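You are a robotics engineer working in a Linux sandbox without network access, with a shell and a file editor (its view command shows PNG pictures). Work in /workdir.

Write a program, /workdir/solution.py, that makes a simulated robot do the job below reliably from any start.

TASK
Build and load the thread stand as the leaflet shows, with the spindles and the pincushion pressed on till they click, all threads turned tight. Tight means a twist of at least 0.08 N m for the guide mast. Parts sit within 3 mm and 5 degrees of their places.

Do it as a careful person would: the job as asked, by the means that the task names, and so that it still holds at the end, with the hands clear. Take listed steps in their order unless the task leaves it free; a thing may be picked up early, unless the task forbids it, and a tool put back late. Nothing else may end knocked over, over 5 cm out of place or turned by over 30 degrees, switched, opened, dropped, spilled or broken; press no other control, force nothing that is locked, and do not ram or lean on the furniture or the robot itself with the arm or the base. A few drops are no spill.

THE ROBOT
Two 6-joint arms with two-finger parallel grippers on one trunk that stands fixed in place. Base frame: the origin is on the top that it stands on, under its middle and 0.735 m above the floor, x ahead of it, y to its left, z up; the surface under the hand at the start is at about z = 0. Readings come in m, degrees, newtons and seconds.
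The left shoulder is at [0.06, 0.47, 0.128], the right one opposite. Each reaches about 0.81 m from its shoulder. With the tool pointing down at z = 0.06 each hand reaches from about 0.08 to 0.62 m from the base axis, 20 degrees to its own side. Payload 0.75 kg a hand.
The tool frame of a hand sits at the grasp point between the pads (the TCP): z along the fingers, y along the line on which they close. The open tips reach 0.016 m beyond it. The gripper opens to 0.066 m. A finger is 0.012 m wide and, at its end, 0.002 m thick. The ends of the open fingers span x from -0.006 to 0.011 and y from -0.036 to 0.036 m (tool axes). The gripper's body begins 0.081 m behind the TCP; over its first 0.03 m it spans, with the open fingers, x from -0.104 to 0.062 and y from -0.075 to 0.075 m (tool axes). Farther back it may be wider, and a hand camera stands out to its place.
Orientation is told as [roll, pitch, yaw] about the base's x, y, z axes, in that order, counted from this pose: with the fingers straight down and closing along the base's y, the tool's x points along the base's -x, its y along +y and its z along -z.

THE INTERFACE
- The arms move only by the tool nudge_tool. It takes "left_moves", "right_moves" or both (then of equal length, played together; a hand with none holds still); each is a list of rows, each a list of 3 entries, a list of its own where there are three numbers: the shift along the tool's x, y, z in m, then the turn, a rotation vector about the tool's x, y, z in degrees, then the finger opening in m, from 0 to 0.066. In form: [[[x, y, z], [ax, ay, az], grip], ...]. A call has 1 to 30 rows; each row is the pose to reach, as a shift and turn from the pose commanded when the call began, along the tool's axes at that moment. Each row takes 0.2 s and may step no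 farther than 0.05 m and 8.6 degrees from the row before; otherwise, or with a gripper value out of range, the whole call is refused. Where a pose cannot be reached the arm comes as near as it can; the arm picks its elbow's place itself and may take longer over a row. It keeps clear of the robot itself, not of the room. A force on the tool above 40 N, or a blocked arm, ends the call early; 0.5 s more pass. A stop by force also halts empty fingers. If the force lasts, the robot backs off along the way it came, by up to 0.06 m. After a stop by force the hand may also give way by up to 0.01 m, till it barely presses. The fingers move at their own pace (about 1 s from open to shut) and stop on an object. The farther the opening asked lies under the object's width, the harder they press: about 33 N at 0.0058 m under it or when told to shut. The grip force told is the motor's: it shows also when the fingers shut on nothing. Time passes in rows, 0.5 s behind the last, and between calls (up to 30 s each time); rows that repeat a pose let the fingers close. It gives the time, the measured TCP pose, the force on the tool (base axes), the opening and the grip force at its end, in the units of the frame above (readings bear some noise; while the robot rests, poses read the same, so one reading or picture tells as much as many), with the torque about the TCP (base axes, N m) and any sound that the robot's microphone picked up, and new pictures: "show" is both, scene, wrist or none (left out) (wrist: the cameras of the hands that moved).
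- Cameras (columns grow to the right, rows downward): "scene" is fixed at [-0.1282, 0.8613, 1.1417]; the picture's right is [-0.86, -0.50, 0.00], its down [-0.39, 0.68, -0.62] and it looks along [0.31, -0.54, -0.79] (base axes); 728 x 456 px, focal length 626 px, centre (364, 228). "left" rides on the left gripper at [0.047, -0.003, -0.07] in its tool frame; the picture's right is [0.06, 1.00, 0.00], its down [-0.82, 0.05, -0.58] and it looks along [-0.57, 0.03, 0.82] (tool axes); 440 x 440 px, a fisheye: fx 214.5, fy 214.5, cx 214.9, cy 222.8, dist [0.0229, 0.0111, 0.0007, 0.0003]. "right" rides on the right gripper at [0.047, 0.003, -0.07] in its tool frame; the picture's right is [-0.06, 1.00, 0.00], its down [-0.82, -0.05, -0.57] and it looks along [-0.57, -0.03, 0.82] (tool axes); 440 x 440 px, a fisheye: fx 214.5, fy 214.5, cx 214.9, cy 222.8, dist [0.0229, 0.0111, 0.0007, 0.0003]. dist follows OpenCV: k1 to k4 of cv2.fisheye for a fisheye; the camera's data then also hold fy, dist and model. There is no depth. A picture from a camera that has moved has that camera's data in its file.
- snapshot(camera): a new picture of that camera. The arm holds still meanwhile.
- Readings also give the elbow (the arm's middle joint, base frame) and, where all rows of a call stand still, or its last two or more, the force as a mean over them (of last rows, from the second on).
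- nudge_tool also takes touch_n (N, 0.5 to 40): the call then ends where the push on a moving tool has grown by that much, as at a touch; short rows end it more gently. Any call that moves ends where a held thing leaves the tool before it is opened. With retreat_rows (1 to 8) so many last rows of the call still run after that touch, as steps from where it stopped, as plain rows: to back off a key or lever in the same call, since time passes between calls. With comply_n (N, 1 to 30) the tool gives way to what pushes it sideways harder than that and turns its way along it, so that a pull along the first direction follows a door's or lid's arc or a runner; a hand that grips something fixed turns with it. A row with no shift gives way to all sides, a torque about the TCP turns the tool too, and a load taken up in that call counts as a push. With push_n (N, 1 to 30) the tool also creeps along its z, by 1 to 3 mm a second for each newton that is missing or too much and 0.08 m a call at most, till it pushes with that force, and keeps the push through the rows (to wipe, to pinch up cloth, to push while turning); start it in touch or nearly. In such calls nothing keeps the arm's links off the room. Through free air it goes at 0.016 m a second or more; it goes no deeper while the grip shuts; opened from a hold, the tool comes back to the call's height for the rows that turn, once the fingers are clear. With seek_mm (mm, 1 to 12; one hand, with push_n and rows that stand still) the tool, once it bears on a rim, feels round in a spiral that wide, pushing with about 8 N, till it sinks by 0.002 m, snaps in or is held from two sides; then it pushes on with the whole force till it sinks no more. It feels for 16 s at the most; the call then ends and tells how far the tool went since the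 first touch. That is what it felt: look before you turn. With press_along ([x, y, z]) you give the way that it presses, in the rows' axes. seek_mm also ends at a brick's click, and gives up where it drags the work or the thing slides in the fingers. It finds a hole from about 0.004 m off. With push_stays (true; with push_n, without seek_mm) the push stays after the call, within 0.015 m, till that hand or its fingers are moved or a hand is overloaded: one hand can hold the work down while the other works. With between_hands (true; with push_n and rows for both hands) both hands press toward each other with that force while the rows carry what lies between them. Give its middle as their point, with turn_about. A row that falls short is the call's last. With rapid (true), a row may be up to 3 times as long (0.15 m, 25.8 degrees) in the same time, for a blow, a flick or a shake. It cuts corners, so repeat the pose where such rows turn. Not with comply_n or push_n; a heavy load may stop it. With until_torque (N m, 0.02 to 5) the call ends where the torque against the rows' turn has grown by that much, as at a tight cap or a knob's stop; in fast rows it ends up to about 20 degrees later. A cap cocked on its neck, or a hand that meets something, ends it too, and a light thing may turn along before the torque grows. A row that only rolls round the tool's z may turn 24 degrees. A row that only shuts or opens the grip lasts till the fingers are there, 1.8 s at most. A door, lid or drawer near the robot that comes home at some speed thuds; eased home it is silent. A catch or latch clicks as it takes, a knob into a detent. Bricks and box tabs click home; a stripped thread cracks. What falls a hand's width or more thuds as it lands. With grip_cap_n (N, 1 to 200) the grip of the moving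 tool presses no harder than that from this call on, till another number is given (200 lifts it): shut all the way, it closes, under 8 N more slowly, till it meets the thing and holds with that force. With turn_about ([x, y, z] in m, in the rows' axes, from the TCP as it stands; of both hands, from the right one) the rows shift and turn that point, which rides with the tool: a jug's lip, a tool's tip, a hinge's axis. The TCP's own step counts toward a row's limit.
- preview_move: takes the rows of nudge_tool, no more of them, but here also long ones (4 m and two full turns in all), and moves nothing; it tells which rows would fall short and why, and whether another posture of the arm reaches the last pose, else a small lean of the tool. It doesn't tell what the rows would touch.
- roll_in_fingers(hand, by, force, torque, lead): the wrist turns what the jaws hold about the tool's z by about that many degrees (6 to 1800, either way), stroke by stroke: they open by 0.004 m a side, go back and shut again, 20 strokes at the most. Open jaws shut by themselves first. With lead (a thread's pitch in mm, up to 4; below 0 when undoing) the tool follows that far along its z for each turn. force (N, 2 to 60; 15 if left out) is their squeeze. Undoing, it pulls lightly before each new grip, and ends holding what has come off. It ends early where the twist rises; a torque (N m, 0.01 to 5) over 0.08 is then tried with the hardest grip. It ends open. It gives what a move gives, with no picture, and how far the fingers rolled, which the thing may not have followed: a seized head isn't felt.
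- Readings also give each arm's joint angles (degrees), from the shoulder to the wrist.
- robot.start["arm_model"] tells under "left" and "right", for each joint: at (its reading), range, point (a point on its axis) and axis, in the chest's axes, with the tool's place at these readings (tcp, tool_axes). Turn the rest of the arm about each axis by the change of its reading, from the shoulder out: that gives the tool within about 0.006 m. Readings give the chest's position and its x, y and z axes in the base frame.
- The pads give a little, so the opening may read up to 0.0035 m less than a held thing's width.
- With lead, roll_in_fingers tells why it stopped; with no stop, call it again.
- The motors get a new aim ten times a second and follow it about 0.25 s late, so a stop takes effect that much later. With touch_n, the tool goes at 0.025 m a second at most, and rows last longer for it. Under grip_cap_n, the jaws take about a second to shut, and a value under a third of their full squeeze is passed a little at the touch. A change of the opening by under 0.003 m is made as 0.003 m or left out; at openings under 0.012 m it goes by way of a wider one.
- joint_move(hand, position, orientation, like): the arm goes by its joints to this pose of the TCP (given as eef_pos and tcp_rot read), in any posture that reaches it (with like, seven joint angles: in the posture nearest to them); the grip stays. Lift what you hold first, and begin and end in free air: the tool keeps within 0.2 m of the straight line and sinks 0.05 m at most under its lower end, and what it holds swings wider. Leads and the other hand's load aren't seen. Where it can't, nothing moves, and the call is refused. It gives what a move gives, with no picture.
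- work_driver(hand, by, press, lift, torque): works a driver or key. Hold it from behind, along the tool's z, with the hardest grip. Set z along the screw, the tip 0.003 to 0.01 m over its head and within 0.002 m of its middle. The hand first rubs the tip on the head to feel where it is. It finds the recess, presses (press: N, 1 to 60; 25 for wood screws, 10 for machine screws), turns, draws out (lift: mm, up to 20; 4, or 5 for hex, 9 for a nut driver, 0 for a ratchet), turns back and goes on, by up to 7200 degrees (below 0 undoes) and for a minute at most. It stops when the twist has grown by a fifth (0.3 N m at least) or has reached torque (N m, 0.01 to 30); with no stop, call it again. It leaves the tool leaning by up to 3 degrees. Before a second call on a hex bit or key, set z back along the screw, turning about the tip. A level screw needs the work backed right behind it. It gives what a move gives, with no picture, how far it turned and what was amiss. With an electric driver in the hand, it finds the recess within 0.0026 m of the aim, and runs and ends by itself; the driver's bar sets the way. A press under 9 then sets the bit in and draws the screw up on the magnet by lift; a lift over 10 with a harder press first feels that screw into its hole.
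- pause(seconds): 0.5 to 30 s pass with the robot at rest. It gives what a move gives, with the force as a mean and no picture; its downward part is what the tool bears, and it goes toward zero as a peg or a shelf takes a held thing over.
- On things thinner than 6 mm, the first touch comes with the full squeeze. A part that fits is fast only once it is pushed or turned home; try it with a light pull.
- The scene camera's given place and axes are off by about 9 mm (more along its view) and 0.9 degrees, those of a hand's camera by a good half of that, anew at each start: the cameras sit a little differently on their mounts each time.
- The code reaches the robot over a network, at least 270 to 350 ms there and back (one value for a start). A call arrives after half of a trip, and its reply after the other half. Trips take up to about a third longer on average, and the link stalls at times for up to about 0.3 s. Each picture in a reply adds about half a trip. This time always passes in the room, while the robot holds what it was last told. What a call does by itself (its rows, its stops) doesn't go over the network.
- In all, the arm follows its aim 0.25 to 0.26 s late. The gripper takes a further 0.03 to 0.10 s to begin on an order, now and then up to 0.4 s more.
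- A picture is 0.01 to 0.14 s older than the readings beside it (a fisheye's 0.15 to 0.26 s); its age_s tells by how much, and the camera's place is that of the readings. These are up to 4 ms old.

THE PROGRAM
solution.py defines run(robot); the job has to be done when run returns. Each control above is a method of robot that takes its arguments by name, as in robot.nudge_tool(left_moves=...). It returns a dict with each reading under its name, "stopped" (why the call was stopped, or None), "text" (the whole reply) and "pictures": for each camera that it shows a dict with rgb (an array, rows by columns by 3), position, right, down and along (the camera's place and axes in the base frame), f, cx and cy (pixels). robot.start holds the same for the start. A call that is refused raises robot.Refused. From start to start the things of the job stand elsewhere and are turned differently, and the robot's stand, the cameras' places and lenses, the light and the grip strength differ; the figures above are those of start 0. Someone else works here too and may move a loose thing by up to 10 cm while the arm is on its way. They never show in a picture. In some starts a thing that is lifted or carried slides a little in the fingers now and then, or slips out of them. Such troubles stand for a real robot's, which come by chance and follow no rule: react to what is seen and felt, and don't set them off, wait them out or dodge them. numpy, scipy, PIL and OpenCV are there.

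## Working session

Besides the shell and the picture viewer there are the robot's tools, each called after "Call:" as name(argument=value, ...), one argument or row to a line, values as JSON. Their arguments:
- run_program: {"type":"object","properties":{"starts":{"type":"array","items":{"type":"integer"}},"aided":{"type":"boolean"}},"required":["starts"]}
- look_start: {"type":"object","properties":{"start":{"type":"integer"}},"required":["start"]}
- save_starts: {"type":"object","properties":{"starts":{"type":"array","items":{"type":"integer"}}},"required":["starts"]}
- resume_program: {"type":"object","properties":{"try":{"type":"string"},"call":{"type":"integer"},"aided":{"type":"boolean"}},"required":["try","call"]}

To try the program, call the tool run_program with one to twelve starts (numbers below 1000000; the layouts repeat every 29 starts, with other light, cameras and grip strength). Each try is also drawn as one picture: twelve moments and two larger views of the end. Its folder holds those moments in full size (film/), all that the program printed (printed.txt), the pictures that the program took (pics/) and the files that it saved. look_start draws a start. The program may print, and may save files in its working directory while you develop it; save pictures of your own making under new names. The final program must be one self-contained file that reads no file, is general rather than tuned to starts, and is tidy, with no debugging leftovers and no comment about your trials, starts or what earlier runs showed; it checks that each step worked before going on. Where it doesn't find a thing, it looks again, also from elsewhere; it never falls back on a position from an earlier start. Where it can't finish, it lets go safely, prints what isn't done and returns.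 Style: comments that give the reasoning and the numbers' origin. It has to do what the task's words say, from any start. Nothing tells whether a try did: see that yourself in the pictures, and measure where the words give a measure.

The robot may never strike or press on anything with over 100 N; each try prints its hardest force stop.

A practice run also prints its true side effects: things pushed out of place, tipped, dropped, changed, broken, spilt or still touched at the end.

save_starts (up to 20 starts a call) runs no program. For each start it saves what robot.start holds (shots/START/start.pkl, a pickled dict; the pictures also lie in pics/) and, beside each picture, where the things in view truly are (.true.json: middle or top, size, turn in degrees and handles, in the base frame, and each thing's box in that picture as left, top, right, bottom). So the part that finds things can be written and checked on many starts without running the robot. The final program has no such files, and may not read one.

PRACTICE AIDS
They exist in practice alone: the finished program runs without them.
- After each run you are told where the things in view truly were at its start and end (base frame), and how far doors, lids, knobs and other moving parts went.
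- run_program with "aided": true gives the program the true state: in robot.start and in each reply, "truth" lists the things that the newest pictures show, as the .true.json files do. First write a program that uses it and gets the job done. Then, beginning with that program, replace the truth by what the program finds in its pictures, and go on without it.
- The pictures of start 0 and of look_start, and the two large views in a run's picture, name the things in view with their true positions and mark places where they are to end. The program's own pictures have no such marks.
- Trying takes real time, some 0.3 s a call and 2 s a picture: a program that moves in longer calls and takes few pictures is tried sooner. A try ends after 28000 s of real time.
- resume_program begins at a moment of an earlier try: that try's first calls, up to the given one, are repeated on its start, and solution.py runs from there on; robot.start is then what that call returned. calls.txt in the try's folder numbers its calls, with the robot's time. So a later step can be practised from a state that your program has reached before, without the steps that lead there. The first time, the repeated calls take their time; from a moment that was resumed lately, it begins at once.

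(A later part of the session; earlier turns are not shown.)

```bash
cd /workdir && cat src/p9_job.py
```

```text
# ----------------------------------------------------------------------------
# The job, in the leaflet's order.
# ----------------------------------------------------------------------------
# place: where the part's foot ends on the plate; entry: how far over that it first meets what
# it goes on; dip: from how much deeper it is surely on that; catch: how far off it may be
# to slide on, from the bores' clearance and the chamfers.
Step = namedtuple("Step", "kind place entry dip catch")
STEPS = ([Step(MAST, stud, 0.009, 0.0022, 0.0009) for stud in STUDS]
         + [Step(CUSHION, PEG, 0.009, 0.003, 0.0009)]
         + [Step(SPINDLE, hole - SPINDLE_DEPTH * UP, SPINDLE_DEPTH, 0.0035, 0.0009) for hole in HOLES]
         + [Step(HOLDER, hole, SPINDLE_HEIGHT, 0.0045, 0.0012) for hole in HOLES]
         + [Step(cone, hole + 0.003 * UP, SPINDLE_HEIGHT - 0.003, 0.005, 0.004) for cone, hole in zip(CONES, HOLES)]
         + [Step(bobbin, pin, 0.016, 0.0045, 0.0009) for bobbin, pin in zip(BOBBINS, PINS)]
         + [Step(BAR, np.mean(STUDS, 0) + MAST_SHOULDER * UP, 0.013, 0.009, 0.0012)])
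CLICKING = [number for number, step in enumerate(STEPS) if step.kind in (CUSHION, SPINDLE)]
ATTEMPTS, PECKS = 12, 7
TIGHT = 0.1  # N m; the task asks for 0.08, and the reading is good to a few hundredths
THREAD_PITCH = 0.001  # the studs are M6
THREAD_TURN = 1400 * DEG  # a mast starts on its thread 4 mm over the plate; what stops it sooner is not its seat
STROKE = 150 * DEG  # to either side of the last joint's middle


class Builder(Handler):
    def __init__(self, robot):
        super().__init__(robot)
        self.plate_lost = False
        self.screwed = {}  # by the number of its step, how far each mast has been turned

    def call(self, name, **arguments):
        """A snap tells that the part under the working hand went home, a pop that it came loose again."""
        reply = super().call(name, **arguments)
        for sound in re.findall("snap|click|pop", str(reply.get("heard"))):
            number = min(CLICKING, key=lambda number: min(
                norm((arm.tool[:3, 3] - self.goal(STEPS[number]).where[:3, 3])[:2]) for arm in self.arms.values()))
            (self.done.discard if sound == "pop" else self.done.add)(number)
        return reply

    def goal(self, step):
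        return Goal(self.scene.plate.pose @ pose(step.place), step.entry + 0.035, FINE_SPAN)

    # The base.

    def sight_plate(self, arm):
        """A view of the base; raise if that has gone."""
        view = self.see(arm)
        if view.faces_plate and not view.shows_plate:
            self.calibration.doubt("plate", 0.008, 0.05)
            if not self.learn(view, 0.7):
                self.plate_lost = True
                raise Trouble("the base is no longer where it was")
        return view

    def seek_plate(self):
        """Look at the base from several sides. If it has been moved, it is still about the same way round."""
        views, middle, last = [], self.scene.plate.middle, yaw_of(self.scene.plate.pose)
        for offset in ((0, 0.08), (0, -0.08), (0.1, 0), (0, 0.2), (0, -0.2), (-0.1, 0)):
            views += filter(None, [self.see_point(middle + [*offset, 0], views)])
            if len(views) >= 3 and sum(view.shows_plate for view in views) < 2:
                x, y, yaw = plate_place(views)
                self.calibration.doubt("plate", 0.012, 0.05, (x, y, last + wrap(2 * (yaw - last)) / 2))
                self.scene.update()
                if any([self.learn(view, 0.75) for view in views]):  # once one view has fixed it, the others need show less
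                    for view in [view for view in views if not view.shows_plate]:
                        self.learn(view)
            if sum(view.shows_plate for view in views) >= 2:
                self.plate_lost = False
                return
        raise Trouble("the base isn't found")

    def arrange_plate(self):
        """Slide the base, with the way cleared first, till the left hand reaches both studs."""
        for _ in range(12):
            if awkwardness(self.scene, self.scene.plate.pose) < 1:
                return
            slide = best_slide(self.scene)
            self.note("slide to", slide.path[-1][:2, 3] / MM, yaw_of(slide.path[-1]) / DEG, [t.kind.name for t in slide.blockers], awkwardness(self.scene, slide.path[-1]))
            for thing in slide.blockers:
                self.set_aside(thing, "left", [Thing(PLATE, where) for where in slide.path])
            self.slide(slide)
        raise Trouble("the base doesn't stay where it is slid to")

    def slide(self, slide):
        plate = self.scene.plate
        for hand, (width, hold) in slide.grips.items():
            arm = self.use(hand) if hand == "left" else self.arms[hand]
            arm.grip = width + PICK_GAP
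            self.travel(arm, shifted(plate.pose @ hold, 0.06 * UP))
            self.sight_plate(arm)
            self.move(arm, shifted(plate.pose @ hold, 0.02 * UP), 0.009)
            self.sight_plate(arm)
            self.settle(arm, plate.pose @ hold)
            self.note("handle", hand, arm.miss(plate.pose @ hold) / MM)
        for hand, (width, _) in slide.grips.items():
            self.arms[hand].set_grip(0)
        held = all(self.arms[hand].width > 0.4 * width for hand, (width, _) in slide.grips.items())
        if held:
            start, end = plate.pose, slide.path[-1]
            count = 2 + int((1 + 0.4 * slide.bent) * norm(end[:3, 3] - start[:3, 3]) / 0.006 + abs(wrap(yaw_of(end) - yaw_of(start))) / (2.5 * DEG))
            holds = {hand: inverse(start) @ arm.tool for hand, arm in self.arms.items()}
            path = plate_path(start, end, slide.bent, count)[1:] + [end]
            self.follow({hand: [where @ hold for where in path] for hand, hold in holds.items()})
            # The two hands tell where the base has got to.
            before, after = (np.array([apply(where, PAD) for where in tools])[:, :2]
                             for tools in (holds.values(), [arm.tool for arm in self.arms.values()]))
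            yaw = np.angle(complex(*(after[0] - after[1])) / complex(*(before[0] - before[1])))
            self.calibration.doubt("plate", 0.005, 0.05, (*(after.mean(0) - about_z(yaw)[:2, :2] @ before.mean(0)), yaw))
            self.scene.update()
        for hand, (width, _) in slide.grips.items():
            self.let_go(self.arms[hand], width + PICK_GAP, 0.06)
        for arm in self.arms.values():
            self.sight_plate(arm)
        self.note("slid", plate.pose[:2, 3] / MM, yaw_of(plate.pose) / DEG, held)

    # Mounting a part.

    def fetch(self, step):
        """Take a part for this step in a hold in which it can be mounted; one that no hand can
        take so is first set down upright, or handed on by way of the table."""
        for hops in range(5):
            things, goal = self.scene.loose(step.kind), self.goal(step)
            if not things:
                raise Trouble(f"no {step.kind.name} is found")
            moves = [best_move(self.scene, thing, [goal]) for thing in things if not thing.is_lying_rod]
            move = min(moves, key=lambda move: move.cost, default=NO_MOVE)
            ideal, hand = min((cost + place_station(self.scene, hand, things[0], hold, goal)[0], hand)
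                              for hand in SIDE for cost, hold in holds_of(step.kind, range(-40, 41, 10)))
            self.note("fetch", step.kind.name, move.hand, "%.1f/%.1f" % (move.cost, ideal))
            if move.cost < ideal + 3 + 3 * hops:
                return self.pick(move)
            if not np.isfinite(ideal):
                break
            self.set_aside(min(things, key=lambda thing: thing.tilt), hand)
        raise Trouble(f"no hand can bring the {step.kind.name} to its place")

    def thread_on(self, arm, number):
        """Bring the load over its stud, hole or pin and onto it. The gears' play, which no reading
        shows, is as large as the bores' clearance. So the part is set down gently, and each time
        that it meets a rim, again a little farther out along a spiral."""
        load, kind, step, tool, unseen = arm.load, arm.load.kind, STEPS[number], None, 0

        def aimed(peck, height):
            radius = (0.55 + 0.15 * (self.scene.retries % 4)) * step.catch * np.sqrt(peck)
            angle = 137.5 * DEG * (peck + PECKS * self.scene.retries)
            aim = flat_pose(radius * np.cos(angle), radius * np.sin(angle), 3 * radius * np.sin(1.7 * angle), step.entry + height)
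            return turned_like(kind, self.goal(step).where @ aim, inverse(load.in_hand), tool)

        for peck in range(PECKS):
            if tool is None:
                if kind in RODS:
                    self.inspect(arm)
                tool = self.carry(arm, self.goal(step))
                view = self.sight_plate(arm)
                if kind not in RODS:
                    self.sight_load(arm, view)
            self.move(arm, aimed(peck, 0.016), 0.005)
            view = self.sight_plate(arm)
            if kind in RODS and self.shifted_in_hand(arm, view):
                tool = None
                continue
            unseen = 0 if kind in RODS or self.sight_load(arm, view, bumped=peck > 0) else unseen + 1
            if unseen > 2:
                raise Trouble(f"the {kind.name} can't be made out in the {arm.hand} hand")
            foot = load.in_hand[:3, 3]
            self.move(arm, arm.poised(aimed(peck, 0), foot, 0.005), 0.004)
            self.sight_plate(arm)
            sunk = self.creep_down(arm, aimed(peck, 0), foot, step.dip + 0.003, step.catch / 3, not kind.round)
            self.note("peck", kind.name, peck, (inverse(self.goal(step).where) @ arm.tool @ load.in_hand)[:2, 3] / MM, "sunk %.1f" % (sunk / MM), arm.force)
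            if sunk > step.dip:
                return
            self.lift(arm, 0.022)
        self.calibration.doubt("plate", 0.002, 0.01)
        raise Trouble(f"the {kind.name} doesn't go on")

    def screw(self, arm, number):
        """Turn a mast that the hand holds on the wrist's axis, stroke by stroke. Once it bears,
        it is turned on till the pads slip on it, which they do at about 0.2 N m."""
        for _ in range(12):
            angle = arm.roll_to(STROKE)
            bears = "torque" in (arm.roll(angle, THREAD_PITCH * angle / (2 * np.pi), until_torque=TIGHT)["stopped"] or "")
            self.screwed[number] += angle - arm.roll_to(STROKE)
            self.note("stroke", "%.0f" % (self.screwed[number] / DEG), bears, arm.width)
            arm.set_grip(MAST.width + RELEASE_GAP)
            arm.roll(arm.roll_to(-STROKE))
            arm.set_grip(0)
            if arm.width < MAST.width - 0.002:  # it is at the pads' edge
                break
            if bears:
                twists = [arm.roll(25 * DEG, step=8 * DEG)[arm.hand + "_wrist_torque"][2] for _ in range(4)]
                self.screwed[number] += 100 * DEG
                self.note("twists", twists)
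                if sorted(np.abs(twists))[-2] > TIGHT and self.screwed[number] > THREAD_TURN and arm.width > MAST.width - 0.002:
                    self.done.add(number)
                    break
        arm.set_grip(MAST.width + RELEASE_GAP)
        self.lift(arm, 0.07)
        self.calibration.doubt("plate", 0.004, 0.02)
        self.sight_plate(arm)

    def press(self, arm, number, point, forces):
        """Push ever harder till it clicks, or till the hand sinks with no click."""
        top = arm.tool[2, 3]
        for force in forces:
            if number not in self.done and arm.tool[2, 3] > top - 0.007:
                arm.bear(force, point)
                self.note("press", force, "%.1f" % ((top - arm.tool[2, 3]) / MM), arm.force, number in self.done)

    def seat(self, number, thing):
        """Enter a part as being in its place."""
        thing.carrier, thing.seat = self.scene.plate, pose(STEPS[number].place)
        self.mounted[number], self.screwed[number] = thing, 0.0
        self.scene.things = self.scene.without(thing) + [thing]
        self.scene.update()

    def mount(self, number):
        step, kind = STEPS[number], STEPS[number].kind
        arm = next((arm for arm in self.arms.values() if arm.load), None) or self.fetch(step)
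        self.thread_on(arm, number)
        thing, foot = arm.load, arm.load.in_hand[:3, 3]
        home = shifted(arm.tool, (self.goal(step).where[2, 3] - apply(arm.tool, foot)[2]) * UP)
        if kind in CONES:
            # It creeps over the holder's top, as it would ram that if it were a little off.
            if self.settle(arm, shifted(home, 0.03 * UP), foot, 0.012) < 0.007:
                raise Trouble(f"the {kind.name} sticks on its holder")
        elif kind not in (MAST, HOLDER):
            if self.creep_down(arm, home, foot, 0.007, np.inf) > 0.007 and kind is BAR:
                raise Trouble("the guide bar finds nothing to rest on")
            if number in CLICKING:
                self.press(arm, number, foot, (8, 12, 16, 20))
            if arm.miss(home)[2] < -0.008 and number not in self.done:
                raise Trouble(f"the {kind.name} sticks on its way down")
        self.note("down", kind.name, arm.miss(home) / MM, arm.force)
        if kind is MAST:
            arm.bear(3, foot)
        if kind is MAST and thing.in_hand[2, 2] < -np.cos(5 * DEG):
            arm.load = None
            self.seat(number, thing)
            self.screw(arm, number)
        else:
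            # A holder or a cone fits so closely that the hand would pry the spindle loose; it slides home by itself.
            self.let_go(arm, kind.width + RELEASE_GAP, 0.07, pushing=kind not in (HOLDER, *CONES))
            self.calibration.doubt("plate", 0.001, 0.005)
            self.seat(number, thing)
        return arm

    def reach_for(self, thing, holds, opening):
        """Bring the better hand close over a mounted part; gives it and its pose at one of the holds."""
        tools = np.vstack([spun(thing.kind, thing.pose) @ hold for hold in holds])
        cost, index, hand = min((*best_station(self.scene, hand, tools, opening, 0.05, self.scene.without(thing), limit=FINE_SPAN), hand)
                                for hand in SIDE)
        if not np.isfinite(cost):
            raise Trouble(f"no hand reaches the {thing.kind.name}")
        arm, hold = self.use(hand), inverse(thing.pose) @ tools[index]
        arm.grip = max(opening, 0.03)
        self.travel(arm, shifted(thing.pose @ hold, 0.05 * UP))
        for height in (0.025, 0.012):
            views = views_of(thing.middle, [self.sight_plate(arm)], self.scene.without(thing))
            # Till it is fast, it may lean in its seat.
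            where, merit = fit_pose(thing.kind, views, thing.pose, 0.0012, 0.0005, 1.5 * DEG)
            self.note("reach", thing.kind.name, (apply(where, 2 * thing.kind.middle) - apply(thing.pose, 2 * thing.kind.middle)) / MM, "%.2f" % merit)
            grip = apply(hold, PAD) * UP
            tool = shifted(thing.pose @ hold, (merit > SURE) * (apply(where, grip) - apply(thing.pose, grip)) * [1, 1, 0])
            self.move(arm, shifted(tool, height * UP), 0.005)
        return arm, tool

    def press_on_top(self, number):
        """Press with the shut fingertips, as a part that needs more than their friction slides in them."""
        thing = self.mounted[number]
        arm, tool = self.reach_for(thing, [holding(2 * thing.kind.middle[2], lean * DEG, TIPS) for lean in (0, 15, -15)], 0.0)
        arm.set_grip(0)
        self.settle(arm, shifted(tool, 0.002 * UP), TIPS, 0.008, 0.0005)
        self.press(arm, number, TIPS, (8, 13, 18, 23, 28, 33))
        arm.bear(0)
        self.lift(arm, 0.04)

    def confirm(self, number, views):
        """Raise unless a part is seen in its place; while there is doubt, it is looked at from other sides.
        Its height shows only in its size, and so less well."""
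        thing = self.mounted[number]
        for more in (True, True, False):
            near = views_of(thing.middle, views, self.scene.without(thing))
            where, merit = fit_pose(thing.kind, near, thing.pose, 0.0008, 0.0015, 0.7 * DEG, 0 if thing.kind.round else 0.3 * DEG)
            self.note("seated", thing.kind.name, (where[:3, 3] - thing.pose[:3, 3]) / MM, "%.2f" % merit)
            if DEBUG and near: DEBUG("picture", near[0], where, thing.kind)
            if merit > SURE and norm((where[:3, 3] - thing.pose[:3, 3]) * [1, 1, 0.4]) < 0.003:
                return
            views = views + list(filter(None, [self.see_point(thing.middle, views)] if more else []))
        raise self.lose(self.mounted.pop(number), f"the {thing.kind.name} isn't in its place")

    def advance(self, number):
        """Do what is still to be done of a step."""
        kind, arm = STEPS[number].kind, min(self.arms.values(), key=lambda arm: arm.tool[2, 3])
        if number not in self.mounted:
            if kind is MAST and not self.loads():
                self.arrange_plate()
            arm = self.mount(number)
        if number in self.done:
            return
        thing = self.mounted[number]
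        if kind is MAST:
            arm, tool = self.reach_for(thing, [hold for _, hold in holds_of(MAST, [0])], 0.03)
            self.settle(arm, tool)
            arm.set_grip(0)
            self.screw(arm, number)
        elif number in CLICKING:
            self.press_on_top(number)
        if number in self.done:
            return
        self.confirm(number, [self.sight_plate(arm)])
        if kind is MAST or number in CLICKING:
            raise Trouble(f"the {kind.name} isn't fast")
        self.done.add(number)

    def back_off(self):
        """Get the hands up from whatever they are near."""
        for arm in self.arms.values():
            if arm.load is None:
                arm.set_grip(min(arm.width + PICK_GAP, OPEN))
            points = placed([arm.tool], bulk(arm.width, arm.load))[0]
            near = [thing.points[:, 2].max() for thing in self.scene.things if thing.kind not in (POST, EASEL)
                    and thing.distance(points).min() < 0.006]
            rise = max(near, default=MAT_TOP) + 0.015 - points[:, 2].min()
            if rise > 0:
                self.lift(arm, max(0.01, rise))

    def recover(self, number):
        """Find again what is lost, and put down a part that is of no use for the step as it is held."""
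        step, lost_at = STEPS[number], self.lost_at
        self.scene.update()
        self.back_off()
        if self.plate_lost:
            self.seek_plate()
        for arm in self.arms.values():
            regrip = step.kind not in RODS and self.scene.retries % 3 == 0
            if arm.load and (regrip or arm.load.kind is not step.kind or not np.isfinite(self.station(arm, self.goal(step))[0])):
                self.stow(arm)
        # A part that was lost over its place may have fallen onto it; a spindle would lean there, and is sought.
        if (step.kind is not SPINDLE and self.missing(step.kind) > 0 and number not in self.mounted and lost_at is not None
                and norm((lost_at - self.goal(step).where[:3, 3])[:2]) < 0.04):
            self.seat(number, Thing(step.kind, None))
            with contextlib.suppress(Trouble):
                self.confirm(number, [])
        self.search(near=lost_at)

    def next_step(self):
        """The first step that is not done; but a rod in the hand, which can't stand by itself, goes first."""
        waiting = sorted(set(range(len(STEPS))) - self.done)
        rods = [arm.load.kind for arm in self.arms.values() if arm.load and arm.load.kind in RODS]
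        return next((number for number in waiting if STEPS[number].kind in rods and number not in self.mounted), waiting[0])

    def build(self):
        failures, upset = [0] * len(STEPS), False
        while len(self.done) < len(STEPS):
            number = self.next_step()
            self.scene.retries = failures[number]
            try:
                if upset or any(load.kind is not STEPS[number].kind for load in self.loads()):
                    self.recover(number)
                upset = False
                self.advance(number)
                if DEBUG: DEBUG("step", self, number)
            except Trouble as trouble:
                print(f"{STEPS[number].kind.name}: {trouble}")
                self.note("TROUBLE", trouble)
                if DEBUG: DEBUG("trouble", self, number)
                failures[number], upset = failures[number] + 1, True
                if failures[number] == ATTEMPTS:
                    raise

    def clear_hands(self):
        with contextlib.suppress(Trouble):
            self.back_off()
        for arm in self.arms.values():
            with contextlib.suppress(Trouble):
                if arm.load:
                    self.stow(arm)
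                self.rest(arm)


def run(robot):
    builder = Builder(robot)
    try:
        builder.search(builder.survey())
        builder.build()
        print("The thread stand is built and loaded.")
    except Trouble as trouble:
        print(f"Given up: {trouble}. Not done:",
              ", ".join(step.kind.name for number, step in enumerate(STEPS) if number not in builder.done))
    builder.clear_hands()
```

```bash
cd /workdir && cat src/p5_parts.py src/p6_finding.py
```

```text
# ----------------------------------------------------------------------------
# The parts: their looks, their bulk and where to grip them. Sizes are in mm,
# measured in rectified pictures; a part's origin is the middle of its foot.
# ----------------------------------------------------------------------------
class Solid:
    """An upright cylinder (one half-width) or a box (two) between two heights, in mm."""

    def __init__(self, half, bottom, top, x=0, y=0):
        self.centre = MM * np.array([x, y, (bottom + top) / 2])
        self.half = MM * np.r_[half, (top - bottom) / 2]

    def distance(self, points):
        local = points - self.centre
        if len(self.half) == 2:
            local = np.stack([np.hypot(local[..., 0], local[..., 1]), local[..., 2]], -1)
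        beyond = abs(local) - self.half
        return np.sqrt((np.maximum(beyond, 0) ** 2).sum(-1)) + np.minimum(beyond.max(-1), 0)

    def points(self, spacing):
        """Points on the surface, at most this far apart."""
        ticks = [np.linspace(-h, h, int(np.ceil(2 * h / spacing)) + 1) for h in self.half]
        if len(self.half) == 2:
            count = max(8, int(2 * np.pi * self.half[0] / spacing))
            return np.vstack([ring_edge(self.centre + z * UP, self.half[0], DARKER, count)[:, :3]
                              for z in ticks[1]])
        grid = np.array(list(itertools.product(*ticks)))
        return self.centre + grid[(abs(grid) > self.half - 1e-9).any(1)]


# tone: (red - green) + i (blue - yellow) over the brightness, and how far its hue varies.
# look: the weights of red, green and blue whose sum rises from this colour to grey.
Colour = namedtuple("Colour", "tone spread look")
BLUE = Colour(-0.12 + 0.88j, 16 * DEG, (0.7, 0.35, -0.85, 0))
BEIGE = Colour(0.07 - 0.22j, 25 * DEG, (-0.9, 0, 0.9, 0))
PINK = Colour(0.9 - 0.03j, 14 * DEG, (-0.45, 0.8, -0.2, 0))
RED = Colour(1.12 - 0.5j, 11 * DEG, (-0.8, 0.2, 0.6, 0))
WOOD = Colour(0.22 - 0.40j, 25 * DEG, (-0.8, 0, 0.8, 0))
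THREADS = {"blue": BLUE, "beige": BEIGE, "pink": PINK}  # the leaflet's order, toward the peg


class Kind:
    """grip: the height at which the pads hold it; width: what the opening then reads;
    rests: the tilts in degrees, other than upright, at which it can lie; round: whether
    it is the same from all sides."""

    def __init__(self, name, outline, solids, colours=(), grip=0, width=0, rests=()):
        self.name, self.outline, self.solids, self.colours = name, outline, solids, colours
        self.grip, self.width, self.rests = MM * grip, MM * width, DEG * np.array(rests)
        self.points = np.vstack([solid.points(0.008) for solid in solids])
        self.middle = self.points[:, 2].max() / 2 * UP
        self.radius = np.hypot(*self.points[:, :2].T).max()
        self.round = all(len(solid.half) == 2 for solid in solids)
        # For colours to be looked up, a round part needs points on its end faces too.
        inner = [self.points * [part, part, 1] for part in ((1, 0.65) if self.round else (1,))]
        self.skin = np.vstack([points[abs(self.distance(points)) < MM] for points in inner])

    def distance(self, points):
        return np.min([solid.distance(points) for solid in self.solids], 0)


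def block(half, height, holes=()):
    """The outline of a wooden block with holes (x, radius) along its middle."""
    rings = [ring_edge(MM * np.array([x, 0, height]), MM * radius, DARKER, int(3 * radius)) for x, radius in holes]
    return lambda eye: np.vstack([slab_edges(eye, MM * np.array(half), 0, MM * height,
                                             WOOD.look, WOOD.look, 0.005), *rings])


def cone(colour):
    """The outline of a cone of thread on its white flange, and of the white tube that stands out of it."""
    thread = Round([(22, 5), (17.9, 61), (9.8, 64.5)], colour.look, [(25, 0.5, BRIGHTER)])
    tube = Round([(9.8, 64.5), (9.8, 69.7)], -np.array(colour.look), [(7.35, 69.7, DARKER)], spacing=2)
    foot = Round([(25, 0), (25, 4)], BRIGHTER, [(13, 0, DARKER)])

    def outline(eye):
        edges = np.vstack([thread.outline(eye), tube.outline(eye)])
        if eye[2] > 0.03:
            return edges
        # One that has fallen over shows its foot instead, and the flange and the thread hide what is behind them.
        over_flange = edges[:, :3] + (eye - edges[:, :3]) * (edges[:, 2] / (edges[:, 2] - min(eye[2], -MM)))[:, None]
        shown = (np.hypot(*over_flange[:, :2].T) > 0.025) | (eye[2] > 0)
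        return np.vstack([edges[shown & (edges[:, 2] > MM) & ~thread.hides(edges[:, :3], eye)], foot.outline(eye)])

    return outline


MAST = Kind("mast",
            Round([(6.9, 0), (6.9, 134.6), (5.5, 136), (3.9, 136), (3.9, 147.8), (2.4, 149.3)], ANY_SHADE,
                  [(5.5, 136, ANY_SHADE), (2.4, 149.3, ANY_SHADE)], spacing=1.3).outline,
            [Solid(7, 0, 136), Solid(3.9, 136, 149)], (), 82, 12.5, [90])
SPINDLE = Kind("spindle",
               Round([(3.8, 0), (3.8, 89), (2.8, 90)], ANY_SHADE, [(2.8, 90, ANY_SHADE)], spacing=0.8).outline,
               [Solid(3.8, 0, 90)], (), 38, 6.6, [90])
RODS = (MAST, SPINDLE)
MAST_SHOULDER = 0.136  # where its pin begins
SPINDLE_DEPTH, SPINDLE_HEIGHT = 0.010, 0.080  # how far it goes into the plate, and stands out of it
HOLDER = Kind("cone holder",
              Round([(18, 0), (18, 3.5), (11.8, 3.5), (8.3, 29.8)], BRIGHTER,
                    [(4.4, 29.8, DARKER), (8.3, 29.8, ANY_SHADE)], spacing=2).outline,
              [Solid(18, 0, 4), Solid(11.5, 4, 16), Solid(10, 16, 30)], (), 18, 19.5, [107, 180])
CUSHION = Kind("pincushion",
               Round([(15.1, 0), (15.1, 10), (14, 10)]
                     + [(16.5 * np.cos(angle), 16.5 + 12 * np.sin(angle)) for angle in np.linspace(-0.3, 1.4, 7)],
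                     RED.look, [(4, 0, DARKER), (15.1, 0, WOOD.look)]).outline,
               [Solid(15.1, 0, 11), Solid(16.5, 11, 23), Solid(11, 23, 28)], (WOOD, RED), 17, 32, [83, 180])
CONES = [Kind(name + " cone", cone(colour),
              [Solid(25, 0, 5), Solid(22, 5, 35), Solid(20, 35, 63), Solid(10, 63, 70)],
              (colour,), 45, 36, [97]) for name, colour in THREADS.items()]
BOBBINS = [Kind(name + " bobbin", Round([(12.6, 0), (12.6, 11)], colour.look, [(2.9, 11, DARKER)]).outline,
                [Solid(12.6, 0, 11)], (colour,), 8, 24.1, [90]) for name, colour in THREADS.items()]
BAR = Kind("guide bar", block((122, 10), 9, [(-110, 4.6), (-68, 2.3), (0, 2.3), (68, 2.3), (110, 4.6)]), [Solid((122, 10), 0, 9)], (WOOD,), 6.5, 19)
RACK = Kind("rack", block((114, 30), 24), [Solid((114, 30), 0, 24)], (WOOD,))
RACK_SLOTS = [(MAST, -0.09), (SPINDLE, -0.045), (SPINDLE, 0.0), (SPINDLE, 0.045), (MAST, 0.09)]
RACK_FLOOR = 0.004  # the height at which the masts and spindles stand in the rack
PLATE = Kind("base", plate_outline,
             [Solid(PLATE_HALF / MM, 0, 14), Solid(4, 14, 23, *PEG[:2] / MM),
              *[Solid(3, 14, 23, *stud[:2] / MM) for stud in STUDS],
              *[Solid(2.5, 14, 30, *pin[:2] / MM) for pin in PINS]])
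# The leaflet's easel, from the middle of its foot up its slope, and the robot's own post and feet.
EASEL = Kind("easel", None, [Solid((215, 15), -10, 305, 0, 15)])
POST = Kind("post", None, [Solid(54, 0, 50), Solid(48, 50, 75), Solid(36, 75, 125), Solid((60, 22), 125, 450, -40)])
FOOT = Kind("arm's foot", None, [Solid(112, 0, 50)])
# The hand in the tool's frame, from the task's figures and pictures of one hand by the other:
# the fingers' rail, the motor, the fisheye, the second camera, the wrist and, roughly, the fingers.
HAND = Kind("hand", None, [Solid((22, 76), -108, -72), Solid((32, 30), -200, -108, -3), Solid((20, 11), -93, -70, 42),
                           Solid((35, 23), -135, -82, -70), Solid((45, 45), -230, -135), Solid((25, 45), -72, 16)])


class Thing:
    def __init__(self, kind, where, seat=None):
        self.kind, self.pose = kind, where
        self.carrier, self.seat = None, seat  # the plate or the rack, and its pose on that
        self.in_hand = self.doubt = None  # while it is held: its pose in the tool's frame, and the covariance

    @property
    def middle(self):
        return apply(self.pose, self.kind.middle)

    @property
    def points(self):
        return apply(self.pose, self.kind.points)

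    @property
    def tilt(self):
        return angle_between(self.pose[:3, 2], UP)

    @property
    def is_lying_rod(self):
        return self.kind in RODS and self.tilt > 50 * DEG

    def distance(self, points):
        return self.kind.distance(apply(inverse(self.pose), points))


# ----------------------------------------------------------------------------
# Finding things. Where the pictures, laid out on a level plane, agree on a
# part's colour, its outline is tried in each way in which it can lie.
# ----------------------------------------------------------------------------
CELL = 0.0025
TABLE = np.stack(np.meshgrid(np.arange(TABLE_NEAR, 0.8, CELL), np.arange(-0.6, 0.65, CELL), indexing="ij"), -1)


def from_above(views, height, feature):
    """The mean of feature(view), a picture, over the views, as laid out on a level plane.
    A view counts the more, the nearer it is. Gives also the sum of the weights."""
    points = np.dstack([TABLE, np.full(TABLE.shape[:2], height)])
    total, weights = 0, 1e-3
    for view in views:
        pixels = view.pixels(points).astype(np.float32)
        weight = view.shows(pixels) * (0.3 / np.linalg.norm(points - view.camera[:3, 3], axis=-1)) ** 2
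        total = total + weight * cv2.remap(np.float32(feature(view)), pixels, None, cv2.INTER_LINEAR)
        weights = weights + weight
    return total / weights, weights


def votes_for(views, height, feature):
    """The same mean, but less where the views are few or far."""
    mean, weights = from_above(views, height, feature)
    return mean * weights / (weights + 0.3)


def best_rectangle(image, half, rim, yaws):
    """x, y and yaw of the rectangle in which the image stands out most from a rim round it."""
    size = int((norm(half) + 2 * rim) / CELL)
    grid = CELL * np.mgrid[-size:size + 1, -size:size + 1].transpose(1, 2, 0)
    found = []
    for yaw in yaws:
        beyond = (abs(grid @ about_z(yaw)[:2, :2]) - half).max(-1)
        inner, outer = (-rim < beyond) & (beyond < 0), (0 < beyond) & (beyond < rim)
        score = cv2.filter2D(image, -1, inner / inner.sum() - outer / outer.sum(),
                             borderType=cv2.BORDER_REPLICATE)
        found.append((score.max(), *TABLE.reshape(-1, 2)[score.argmax()], yaw))
    return np.array(max(found)[1:])


def logarithm(view):
    return np.log(cv2.GaussianBlur(np.float32(view.rgb), (0, 0), 0.7) + 6)


def darkness(view):
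    level = logarithm(view).mean(2)
    return np.clip(np.percentile(level[view.free > 0], 90) - level, 0, 0.6)


def plate_tint(view):
    tint = logarithm(view) @ [-1, 0.5, 0.5]
    return np.clip(tint - np.median(tint[view.free > 0]), -0.05, 0.25)


def likeness(rgb, colour):
    """From 0 to 1 for each white-balanced pixel: how much it is of this colour."""
    red, green, blue = np.moveaxis(rgb, -1, 0)
    tone = (red - green + 1j * (blue - (red + green) / 2)) / ((red + green + blue) / 3 + 8) / colour.tone
    return np.clip(abs(tone) / 0.3 - 1, 0, 1) * np.exp(-0.5 * (np.angle(tone) / colour.spread) ** 2)


def spots(view, size, operation):
    """How much darker (black hat) or brighter (top hat) than round about the things are that
    are narrower than size px in every direction; edges and stripes don't count."""
    level, line = logarithm(view).min(2), np.eye(size, dtype=np.uint8)
    lines = np.ones((1, size), np.uint8), np.ones((size, 1), np.uint8), line, line[::-1].copy()
    return np.min([cv2.morphologyEx(level, operation, line) for line in lines], 0)


def ridges(view):
    """From 0 to 1: how much a pixel is on a narrow bright streak, as the sheen along a lying rod is."""
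    disc = cv2.getStructuringElement(cv2.MORPH_ELLIPSE, (17, 17))
    return np.clip(5 * cv2.morphologyEx(logarithm(view).min(2), cv2.MORPH_TOPHAT, disc) - 0.25, 0, 1)


def plumb_lines(view):
    """From 0 to 1: how near a pixel is to an edge that runs toward the point right under the camera."""
    level, (rows, columns) = logarithm(view).mean(2), np.indices(view.free.shape)
    slope = gaussian_filter(level, 0.6, order=(0, 1)) + 1j * gaussian_filter(level, 0.6, order=(1, 0))
    bearing = np.angle(columns + 1j * rows - view.pixels(view.camera[:3, 3] - UP) @ [1, 1j])
    across = -((slope / np.exp(1j * bearing)) ** 2).real
    return gaussian_filter(np.tanh(np.sqrt(np.maximum(across, 0)) / (1.5 * EDGE_FLOOR)), 2.5)


def streak_merits(kind, views, poses):
    """For each pose of a lying rod: how much of its axis is on a streak, less how much is on one
    beside it and beyond its ends."""
    length, along = 2 * kind.middle[2], np.linspace(0.02, 0.98, 20)[:, None] * 2 * kind.middle
    zones = [np.vstack([along + side * aside * EY for side in (1, -1)]) for aside in (0.25 * kind.radius, kind.radius + 0.004)]
    zones.append(np.array([z * UP for beyond in (0.004, 0.008, 0.012) for z in (-beyond, length + beyond)]))
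    totals, weights = np.zeros((2, 3, len(poses)))
    for view in views:
        picture, weight = ridges(view), (0.2 / norm(view.camera[:3, 3] - apply(poses[0], kind.middle))) ** 2
        for index, zone in enumerate(zones):
            pixels = np.float32(view.pixels(zone @ poses[:, :3, :3].transpose(0, 2, 1) + poses[:, None, :3, 3]))
            totals[index] += weight * (view.shows(pixels) * cv2.remap(picture, pixels, None, cv2.INTER_LINEAR)).mean(1)
            weights[index] += weight * view.shows(pixels).mean(1)
    return [1, -0.7, -0.4] @ (totals / (weights + 0.05))


def best_of(kind, views, poses, margin=np.inf):
    """Of many poses near the first, the one at which a rod's edges within this margin of its ends fit best,
    as (merit, pose)."""
    merits = np.zeros(len(poses))
    for view in views:
        edges = kind.outline(apply(inverse(poses[0]), view.camera[:3, 3]))
        edges = edges[abs(edges[:, 2] - kind.middle[2]) > kind.middle[2] - margin]
        merits += rough_merits(view, inverse(view.camera) @ poses, edges) / len(views)
    return merits.max(), poses[merits.argmax()]


def right_way_round(kind, views, where):
    """The pose of a lying rod, or the one with its ends changed. A mast's ends differ in their edges. A
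    spindle's are alike, so the one that points to the nearer shoulder is taken for its top."""
    ways = where, where @ pose(2 * kind.middle, turn(np.pi * EX))
    if kind is SPINDLE:
        return max(ways, key=lambda way: min(list(SHOULDER.values()) - where[:3, 3], key=norm) @ way[:3, 2])
    slides = np.array([pose(MM * np.array([0, aside, along])) for aside in (0, -1.5, 1.5) for along in range(-16, 17, 2)])
    return max((best_of(kind, views, way @ slides, 0.02) for way in ways), key=lambda entry: entry[0])[1]


def evidence(kind, view):
    if kind.colours:
        rgb = cv2.GaussianBlur(np.float32(view.rgb / view.white), (0, 0), 0.8)
< truncated lines 281-341 >
...ddle + step[:3], where[:3, :3] @ turn(step[3:])) @ pose(-kind.middle)

    def place(z):
        # Each picture may be off by about a pixel against the others.
        part, slips = part_at(z), 0.2 * DEG * z[6:].reshape(-1, 2)
        return [pose(rotation=turn([*slip, 0])) @ camera @ part for slip, camera in zip(slips, cameras)]

    def merit_of(fit):  # a few edge points, or a pose far from the guess, prove little
        return fit.found.sum() / (fit.seen.sum() + 12) - 0.01 * max(0, fit.z[:6] @ fit.z[:6] - 8)

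    fit = fit_outlines([(view, kind.outline) for view in views], place, 6 + 2 * len(views))
    merit = merit_of(fit)
    if kind.colours and 0.2 < merit < 0.7:
        close = fit_outlines([(view, any_shade(kind.outline)) for view in views], place, len(fit.z), fit.z)
        if merit_of(close) - 0.1 > merit:  # it has more edges to choose from
            fit, merit = close, merit_of(close) - 0.1
    if kind.colours:
        match = colour_match(kind, views, part_at(fit.z))
        if DEBUG: DEBUG(kind.name, 'tilt %.0f edges %.2f colour %.2f' % (angle_between(part_at(fit.z)[:3, 2], UP) / DEG, merit, match))
        merit *= min(1.0, 0.3 + 1.3 * match)  # bores and tubes take up a part of it
    return part_at(fit.z), merit


def plate_place(views):
    """x, y and yaw of the plate, from its tint; the wooden peg tells its ends apart."""
    x, y, yaw = best_rectangle(from_above(views, MAT_TOP + PLATE_TOP, plate_tint)[0],
                               PLATE_HALF, 0.02, DEG * np.arange(0, 180, 4))
    warmth = from_above(views, MAT_TOP + PLATE_TOP + 0.005, lambda view: evidence(CUSHION, view))[0]
    pegs = [apply(flat_pose(x, y, yaw + half_turn), PEG)[:2] for half_turn in (0, np.pi)]
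    yaw += np.pi * np.argmax([warmth[np.linalg.norm(TABLE - peg, axis=-1) < 0.016].max(initial=0) for peg in pegs])
    return x, y, wrap(yaw)


def easel_pose(views, mat):
    """The easel stands 0.03 m behind the mat and leans back by 30 degrees. The dark panel
    of its leaflet lies 0.05 m up the slope and 0.1 m to the right of the middle."""
    slope = mat @ pose((0, MAT_HALF[1] + 0.029, -MAT_TOP), turn(-30 * DEG * EX))
    along = np.arange(-0.15, 0.35, 0.004)
    points = apply(slope, np.stack(np.broadcast_arrays(along[:, None], 0, np.linspace(0.03, 0.07, 5)), -1))
    total, count = 0, 0.3
    for view in views:
        pixels = view.pixels(points).astype(np.float32)
        total = total + view.shows(pixels) * cv2.remap(darkness(view), pixels, None, cv2.INTER_LINEAR)
        count = count + view.shows(pixels)
    panel = along[gaussian_filter1d((total / count).mean(1), 10).argmax()]
    return slope @ pose((panel - 0.1, 0, 0))


SURE = 0.45  # a merit that wrong places stay well under
DEBUG = None


class Scene:
    """What is known to be on the table, apart from what the hands hold."""

    def __init__(self, calibration):
        self.calibration = calibration
        self.plate = Thing(PLATE, None)
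        self.retries = 0  # how often the step at hand has failed
        self.racked = [Thing(kind, None, pose((x, 0, RACK_FLOOR))) for kind, x in RACK_SLOTS]
        self.false_leads = []  # where the fingers found no rod though the pictures seemed to show one
        self.things = [Thing(POST, np.eye(4))] + [Thing(FOOT, pose(shoulder * [1, 1, 0])) for shoulder in SHOULDER.values()]

    @property
    def mat(self):
        return self.calibration.frame("mat")

    def all(self, kind):
        return [thing for thing in self.things if thing.kind is kind]

    def loose(self, kind):
        return [thing for thing in self.all(kind) if thing.carrier is not self.plate]

    def without(self, *left_out):
        return [thing for thing in self.things if thing not in left_out]

    def forget(self, thing):
        self.things = [other for other in self.things if thing not in (other, other.carrier)]

    def unrack(self, thing):
        self.racked = [rod for rod in self.racked if rod is not thing]

    def update(self):
        """Move the plate to where the filter has it, and all things along with their carriers."""
        self.plate.pose = self.calibration.frame("plate")
        for rack, rod in itertools.product(self.all(RACK), self.racked):
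            self.things, rod.carrier = self.without(rod) + [rod], rack
        for thing in self.things:
            if thing.carrier is not None:
                thing.pose = thing.carrier.pose @ thing.seat

    def landmarks(self, eye, mounted):
        """Outlines, in the plate's frame, of what an eye sees of those mounted parts that have no play.
        The more is mounted, the less shows of the plate itself."""
        for thing in mounted:
            if thing.kind not in (HOLDER, BAR, *CONES):
                edges = any_shade(thing.kind.outline)(apply(inverse(thing.pose), eye))
                if thing.kind in RODS:  # lower down, they mirror what is behind them
                    edges = edges[edges[:, 2] > 2 * thing.kind.middle[2] - 0.03]
                # Points that lie within about 3 px of each other tell no more than one.
                edges = edges[np.unique(np.round(70 * unit(apply(thing.pose, edges[:, :3]) - eye)), True, axis=0)[1]]
                rays = np.linspace(apply(thing.pose, edges[:, :3]), eye, 60, axis=1)
                hidden = [other.distance(rays).min(1) < 0.002 for other in self.without(thing) if other.carrier is self.plate]
                edges = edges[~np.any(hidden + [np.zeros(len(edges))], 0)]
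                edges[:, :3] += thing.seat[:3, 3]
                yield lambda _, edges=edges: edges

    def ground(self, points):
        """The height of the mat, or of the bare table, under points."""
        return MAT_TOP * (abs(apply(inverse(self.mat), points)[..., :2]) < MAT_HALF).all(-1)

    def on_table(self, points):
        """How far points are from the table's nearest edge."""
        left = TABLE_HALF[0] + apply(inverse(self.mat), points)[..., 0]
        return np.min([self.off_walls(points), left, points[..., 0] - TABLE_NEAR], 0)

    def off_walls(self, points):
        """How far points are from the walls, which stand along the table's right and far edges."""
        return (TABLE_HALF - apply(inverse(self.mat), points)[..., :2]).min(-1)

    def levels(self, kind):
        """What a part can lie on: each a frame in its top face and its half sizes."""
        blocks = [(thing.pose, thing.kind.solids[0].half) for thing in self.all(PLATE) + self.all(RACK) if kind is not RACK]
        return [(self.mat, MAT_HALF)] + [(shifted(where, 2 * half[2] * UP), half[:2]) for where, half in blocks]

    def floor(self, kind, points):
        """The height of the topmost of these under points."""
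        return np.max([top[2, 3] * (abs(apply(inverse(top), points)[..., :2]) < half).all(-1)
                       for top, half in self.levels(kind)], 0)

    def rested(self, kind, xy, rotation):
        """The pose of a part so turned, with its middle over xy, let down till it touches."""
        where = pose((*xy, 0), rotation) @ pose(-kind.middle)
        points = apply(where, kind.points)
        return shifted(where, (self.floor(kind, points) - points[:, 2]).max() * UP)

    def laid(self, kind, xy, heading):
        """The pose of a lying rod. Across an edge, it slopes so that its middle is lowest."""
        along, slopes = kind.middle[2] * np.linspace(-1, 1, 31), np.linspace(-0.4, 0.4, 81)
        floor = self.floor(kind, apply(flat_pose(*xy, heading), along[:, None] * EX))
        heights = (floor - slopes[:, None] * along).max(1) + kind.radius
        rotation = about_z(heading) @ about_y(np.arctan2(1, slopes[heights.argmin()]))
        return pose((*xy, heights.min()), rotation) @ pose(-kind.middle)

    def follow_streak(self, kind, views, xy, heading):
        """The (merit, pose) of a rod that lies about so. Its edges mirror the ground, so its sheen has to do."""
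        for step in (0.003, 0.001):
            trials = [self.laid(kind, xy + about_z(heading)[:2, :2] @ [1.5 * along, aside], heading + 12 * turned)
                      for along, aside, turned in step * np.mgrid[-3:4, -3:4, -3:4].reshape(3, -1).T]
            merits = streak_merits(kind, views, np.array(trials))
            where = trials[merits.argmax()]
            xy, heading = apply(where, kind.middle)[:2], np.arctan2(where[1, 2], where[0, 2])
        return merits.max() - 0.05, right_way_round(kind, views, where)  # other streaks reach 0.5

    def lying(self, kind, xy, yaw=0.0):
        """The ways in which a part can lie at a place, the likeliest first: each a pose, how
        uncertain its tilt is, and a handicap for the freedom that this gives the fit."""
        flat = self.rested(kind, xy, about_z(yaw))
        yield flat, 0.5 * DEG, 0.0
        for (top, half), axis in itertools.product(self.levels(kind), (0, 1)):
            local = apply(inverse(top) @ flat, kind.points)
            sign = np.sign(local[:, axis].mean())
            beyond = sign * local[:, axis] - half[axis]
            if beyond.min() < 0.005 and beyond.mean() > -0.006 and abs(local[:, 1 - axis]).min() < half[1 - axis]:
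                # With its middle past an edge, it tips over that edge till its far side lands.
                for reach in beyond.max() + np.array([-0.003, 0.003]):
                    slope = np.arcsin(min(0.7, MAT_TOP / max(reach, MM)))
                    tipped = turn(slope * sign * np.cross(UP, top[:3, axis])) @ about_z(yaw)
                    yield self.rested(kind, xy, tipped), 0.2 * slope + DEG, 0.03
        for tilt in kind.rests if kind not in RODS else ():
            for heading in np.arange(0, 2 * np.pi, np.pi / 6) if tilt < 3 else [0]:
                yield self.rested(kind, xy, about_z(heading) @ about_y(tilt)), (9 if tilt < 3 else 2) * DEG, 0.06

    def identify(self, kind, views, xy, shift, yaw=0.0, last=None):
        """The best of the ways in which a part can lie near xy, or lay when last seen: (merit, pose)."""
        if kind in RODS and last is not None and last[2, 2] < 0.5:
            return self.follow_streak(kind, views, xy, np.arctan2(last[1, 2], last[0, 2]))
        best, spin = (-1.0, None), 0 if kind.round else 2 * DEG
        guesses = list(self.lying(kind, xy, yaw))
        if last is not None and angle_between(last[:3, 2], UP) > 2 * DEG:
            guesses.insert(0, (last if kind is SPINDLE else self.rested(kind, xy, last[:3, :3]), 2 * DEG, 0.01))
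        for guess, tilt, handicap in guesses:
            if best[0] < 0.85 - 2 * handicap:
                where, merit = fit_pose(kind, views, guess, shift, 0.0007 + 0.02 * tilt, tilt, spin)
                if not handicap:  # it stands flat, which tells its height and tilt better than a picture
                    where = self.rested(kind, apply(where, kind.middle)[:2], about_z(yaw_of(where)))
                best = max(best, (merit - handicap, where), key=lambda entry: entry[0])
        return best

    def open_to(self, margin):
        """Which cells of the table have nothing known standing on them or within this margin."""
        points = np.dstack([TABLE, np.full(TABLE.shape[:2], 0.04)])
        return (self.on_table(points) > 0.025) & np.all([thing.distance(points) > margin for thing in self.things], 0)

    def find_lying(self, kind, views, known):
        """The best few places, as (merit, pose), for a rod that has fallen over."""
        points, found = np.dstack([TABLE, np.zeros(TABLE.shape[:2])]), []
        votes = votes_for([masked(view, known) for view in views], self.floor(kind, points) + kind.radius, ridges)
        votes *= self.open_to(0)
        for _ in range(3):
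            *xy, heading = best_rectangle(votes, np.r_[kind.middle[2], kind.radius], 0.008, DEG * np.arange(0, 180, 4))
            found.append(self.follow_streak(kind, views_of(np.r_[xy, 0.02], views, known), xy, heading))
            votes[kind.distance(apply(inverse(self.laid(kind, xy, heading)), points) * [0, 1, 1]) < 0.01] = 0
        return found

    def find_leaning(self, views, known):
        """For each free hole in the plate, the (merit, pose) of a spindle that has dropped into it.
        It leans by 8 degrees at the hole's bottom, and by more if it is stuck higher up."""
        tilts = [tilt for tilt in sorted(DEG * np.mgrid[-27:28:1.5, -27:28:1.5, 0:1].reshape(3, -1).T, key=norm) if norm(tilt) < 27 * DEG]
        leans = np.array([pose(rotation=turn(tilt)) @ pose(-SPINDLE_DEPTH / max(1, norm(tilt) / (8 * DEG)) * UP) for tilt in tilts])
        for hole in HOLES:
            mouth = self.plate.pose @ pose(hole)
            near = views_of(apply(mouth, 0.03 * UP), views, known)
            if all(thing.distance(apply(mouth, 0.005 * UP)) > 0 for thing in known):
                yield fit_pose(SPINDLE, near, best_of(SPINDLE, near, mouth @ leans)[1], 0.001, 0.0015, DEG)[::-1]

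    def find(self, kind, views, count=1):
        """The best few places, as (merit, pose), for parts of a kind that are not known yet."""
        height = 0.034 if kind is HOLDER else MAT_TOP + kind.middle[2]
        known = [thing for thing in self.things if thing.kind not in (PLATE, POST, FOOT)]
        clear = [masked(view, known) for view in views]
        if kind in RODS:  # one that is dropped may also land on its foot
            votes = np.min([votes_for(clear, part * height, plumb_lines) for part in (0.4, 0.8, 1.3, 1.7)], 0)
            found, tries, size = self.find_lying(kind, views, known), 8, 0.011
            found += self.find_leaning(views, known) if kind is SPINDLE else ()
        else:
            votes, found, tries, size = votes_for(clear, height, lambda view: evidence(kind, view)), [], count + 3, kind.radius
        if not kind.round:
            *xy, yaw = best_rectangle(votes, kind.solids[0].half[:2], 0.02, DEG * np.arange(0, 180, 3))
            return [self.identify(kind, views_of(np.r_[xy, height], views, known), xy, 0.005, yaw)]
        inner, outer = (cv2.GaussianBlur(votes, (0, 0), part * size / CELL) for part in (0.28, 1.0))
        votes = (inner - outer) * self.open_to(0.2 * size)
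        while tries and sum(merit > SURE + 0.2 * (kind in RODS) for merit, _ in found) < count and votes.max() > 0.1:
            xy = TABLE.reshape(-1, 2)[votes.argmax()]
            merit, where = self.identify(kind, views_of(np.r_[xy, height], views, known, 3), xy, 0.3 * size)
            if DEBUG: DEBUG('==', kind.name, xy / MM, votes.max(), merit)
            votes[np.linalg.norm(TABLE - xy, axis=-1) < 1.7 * size] = 0
            if all(norm(apply(where, kind.middle) - apply(other, kind.middle)) > 0.02 for _, other in found):
                found, tries = found + [(merit, where)], tries - 1
        found = [(merit - 0.12 * sum(norm(apply(where, kind.middle) - lead) < 0.04 for lead in self.false_leads), where)
                 for merit, where in found] if kind in RODS else found
        return sorted(found, key=lambda entry: -entry[0])[:count]
```

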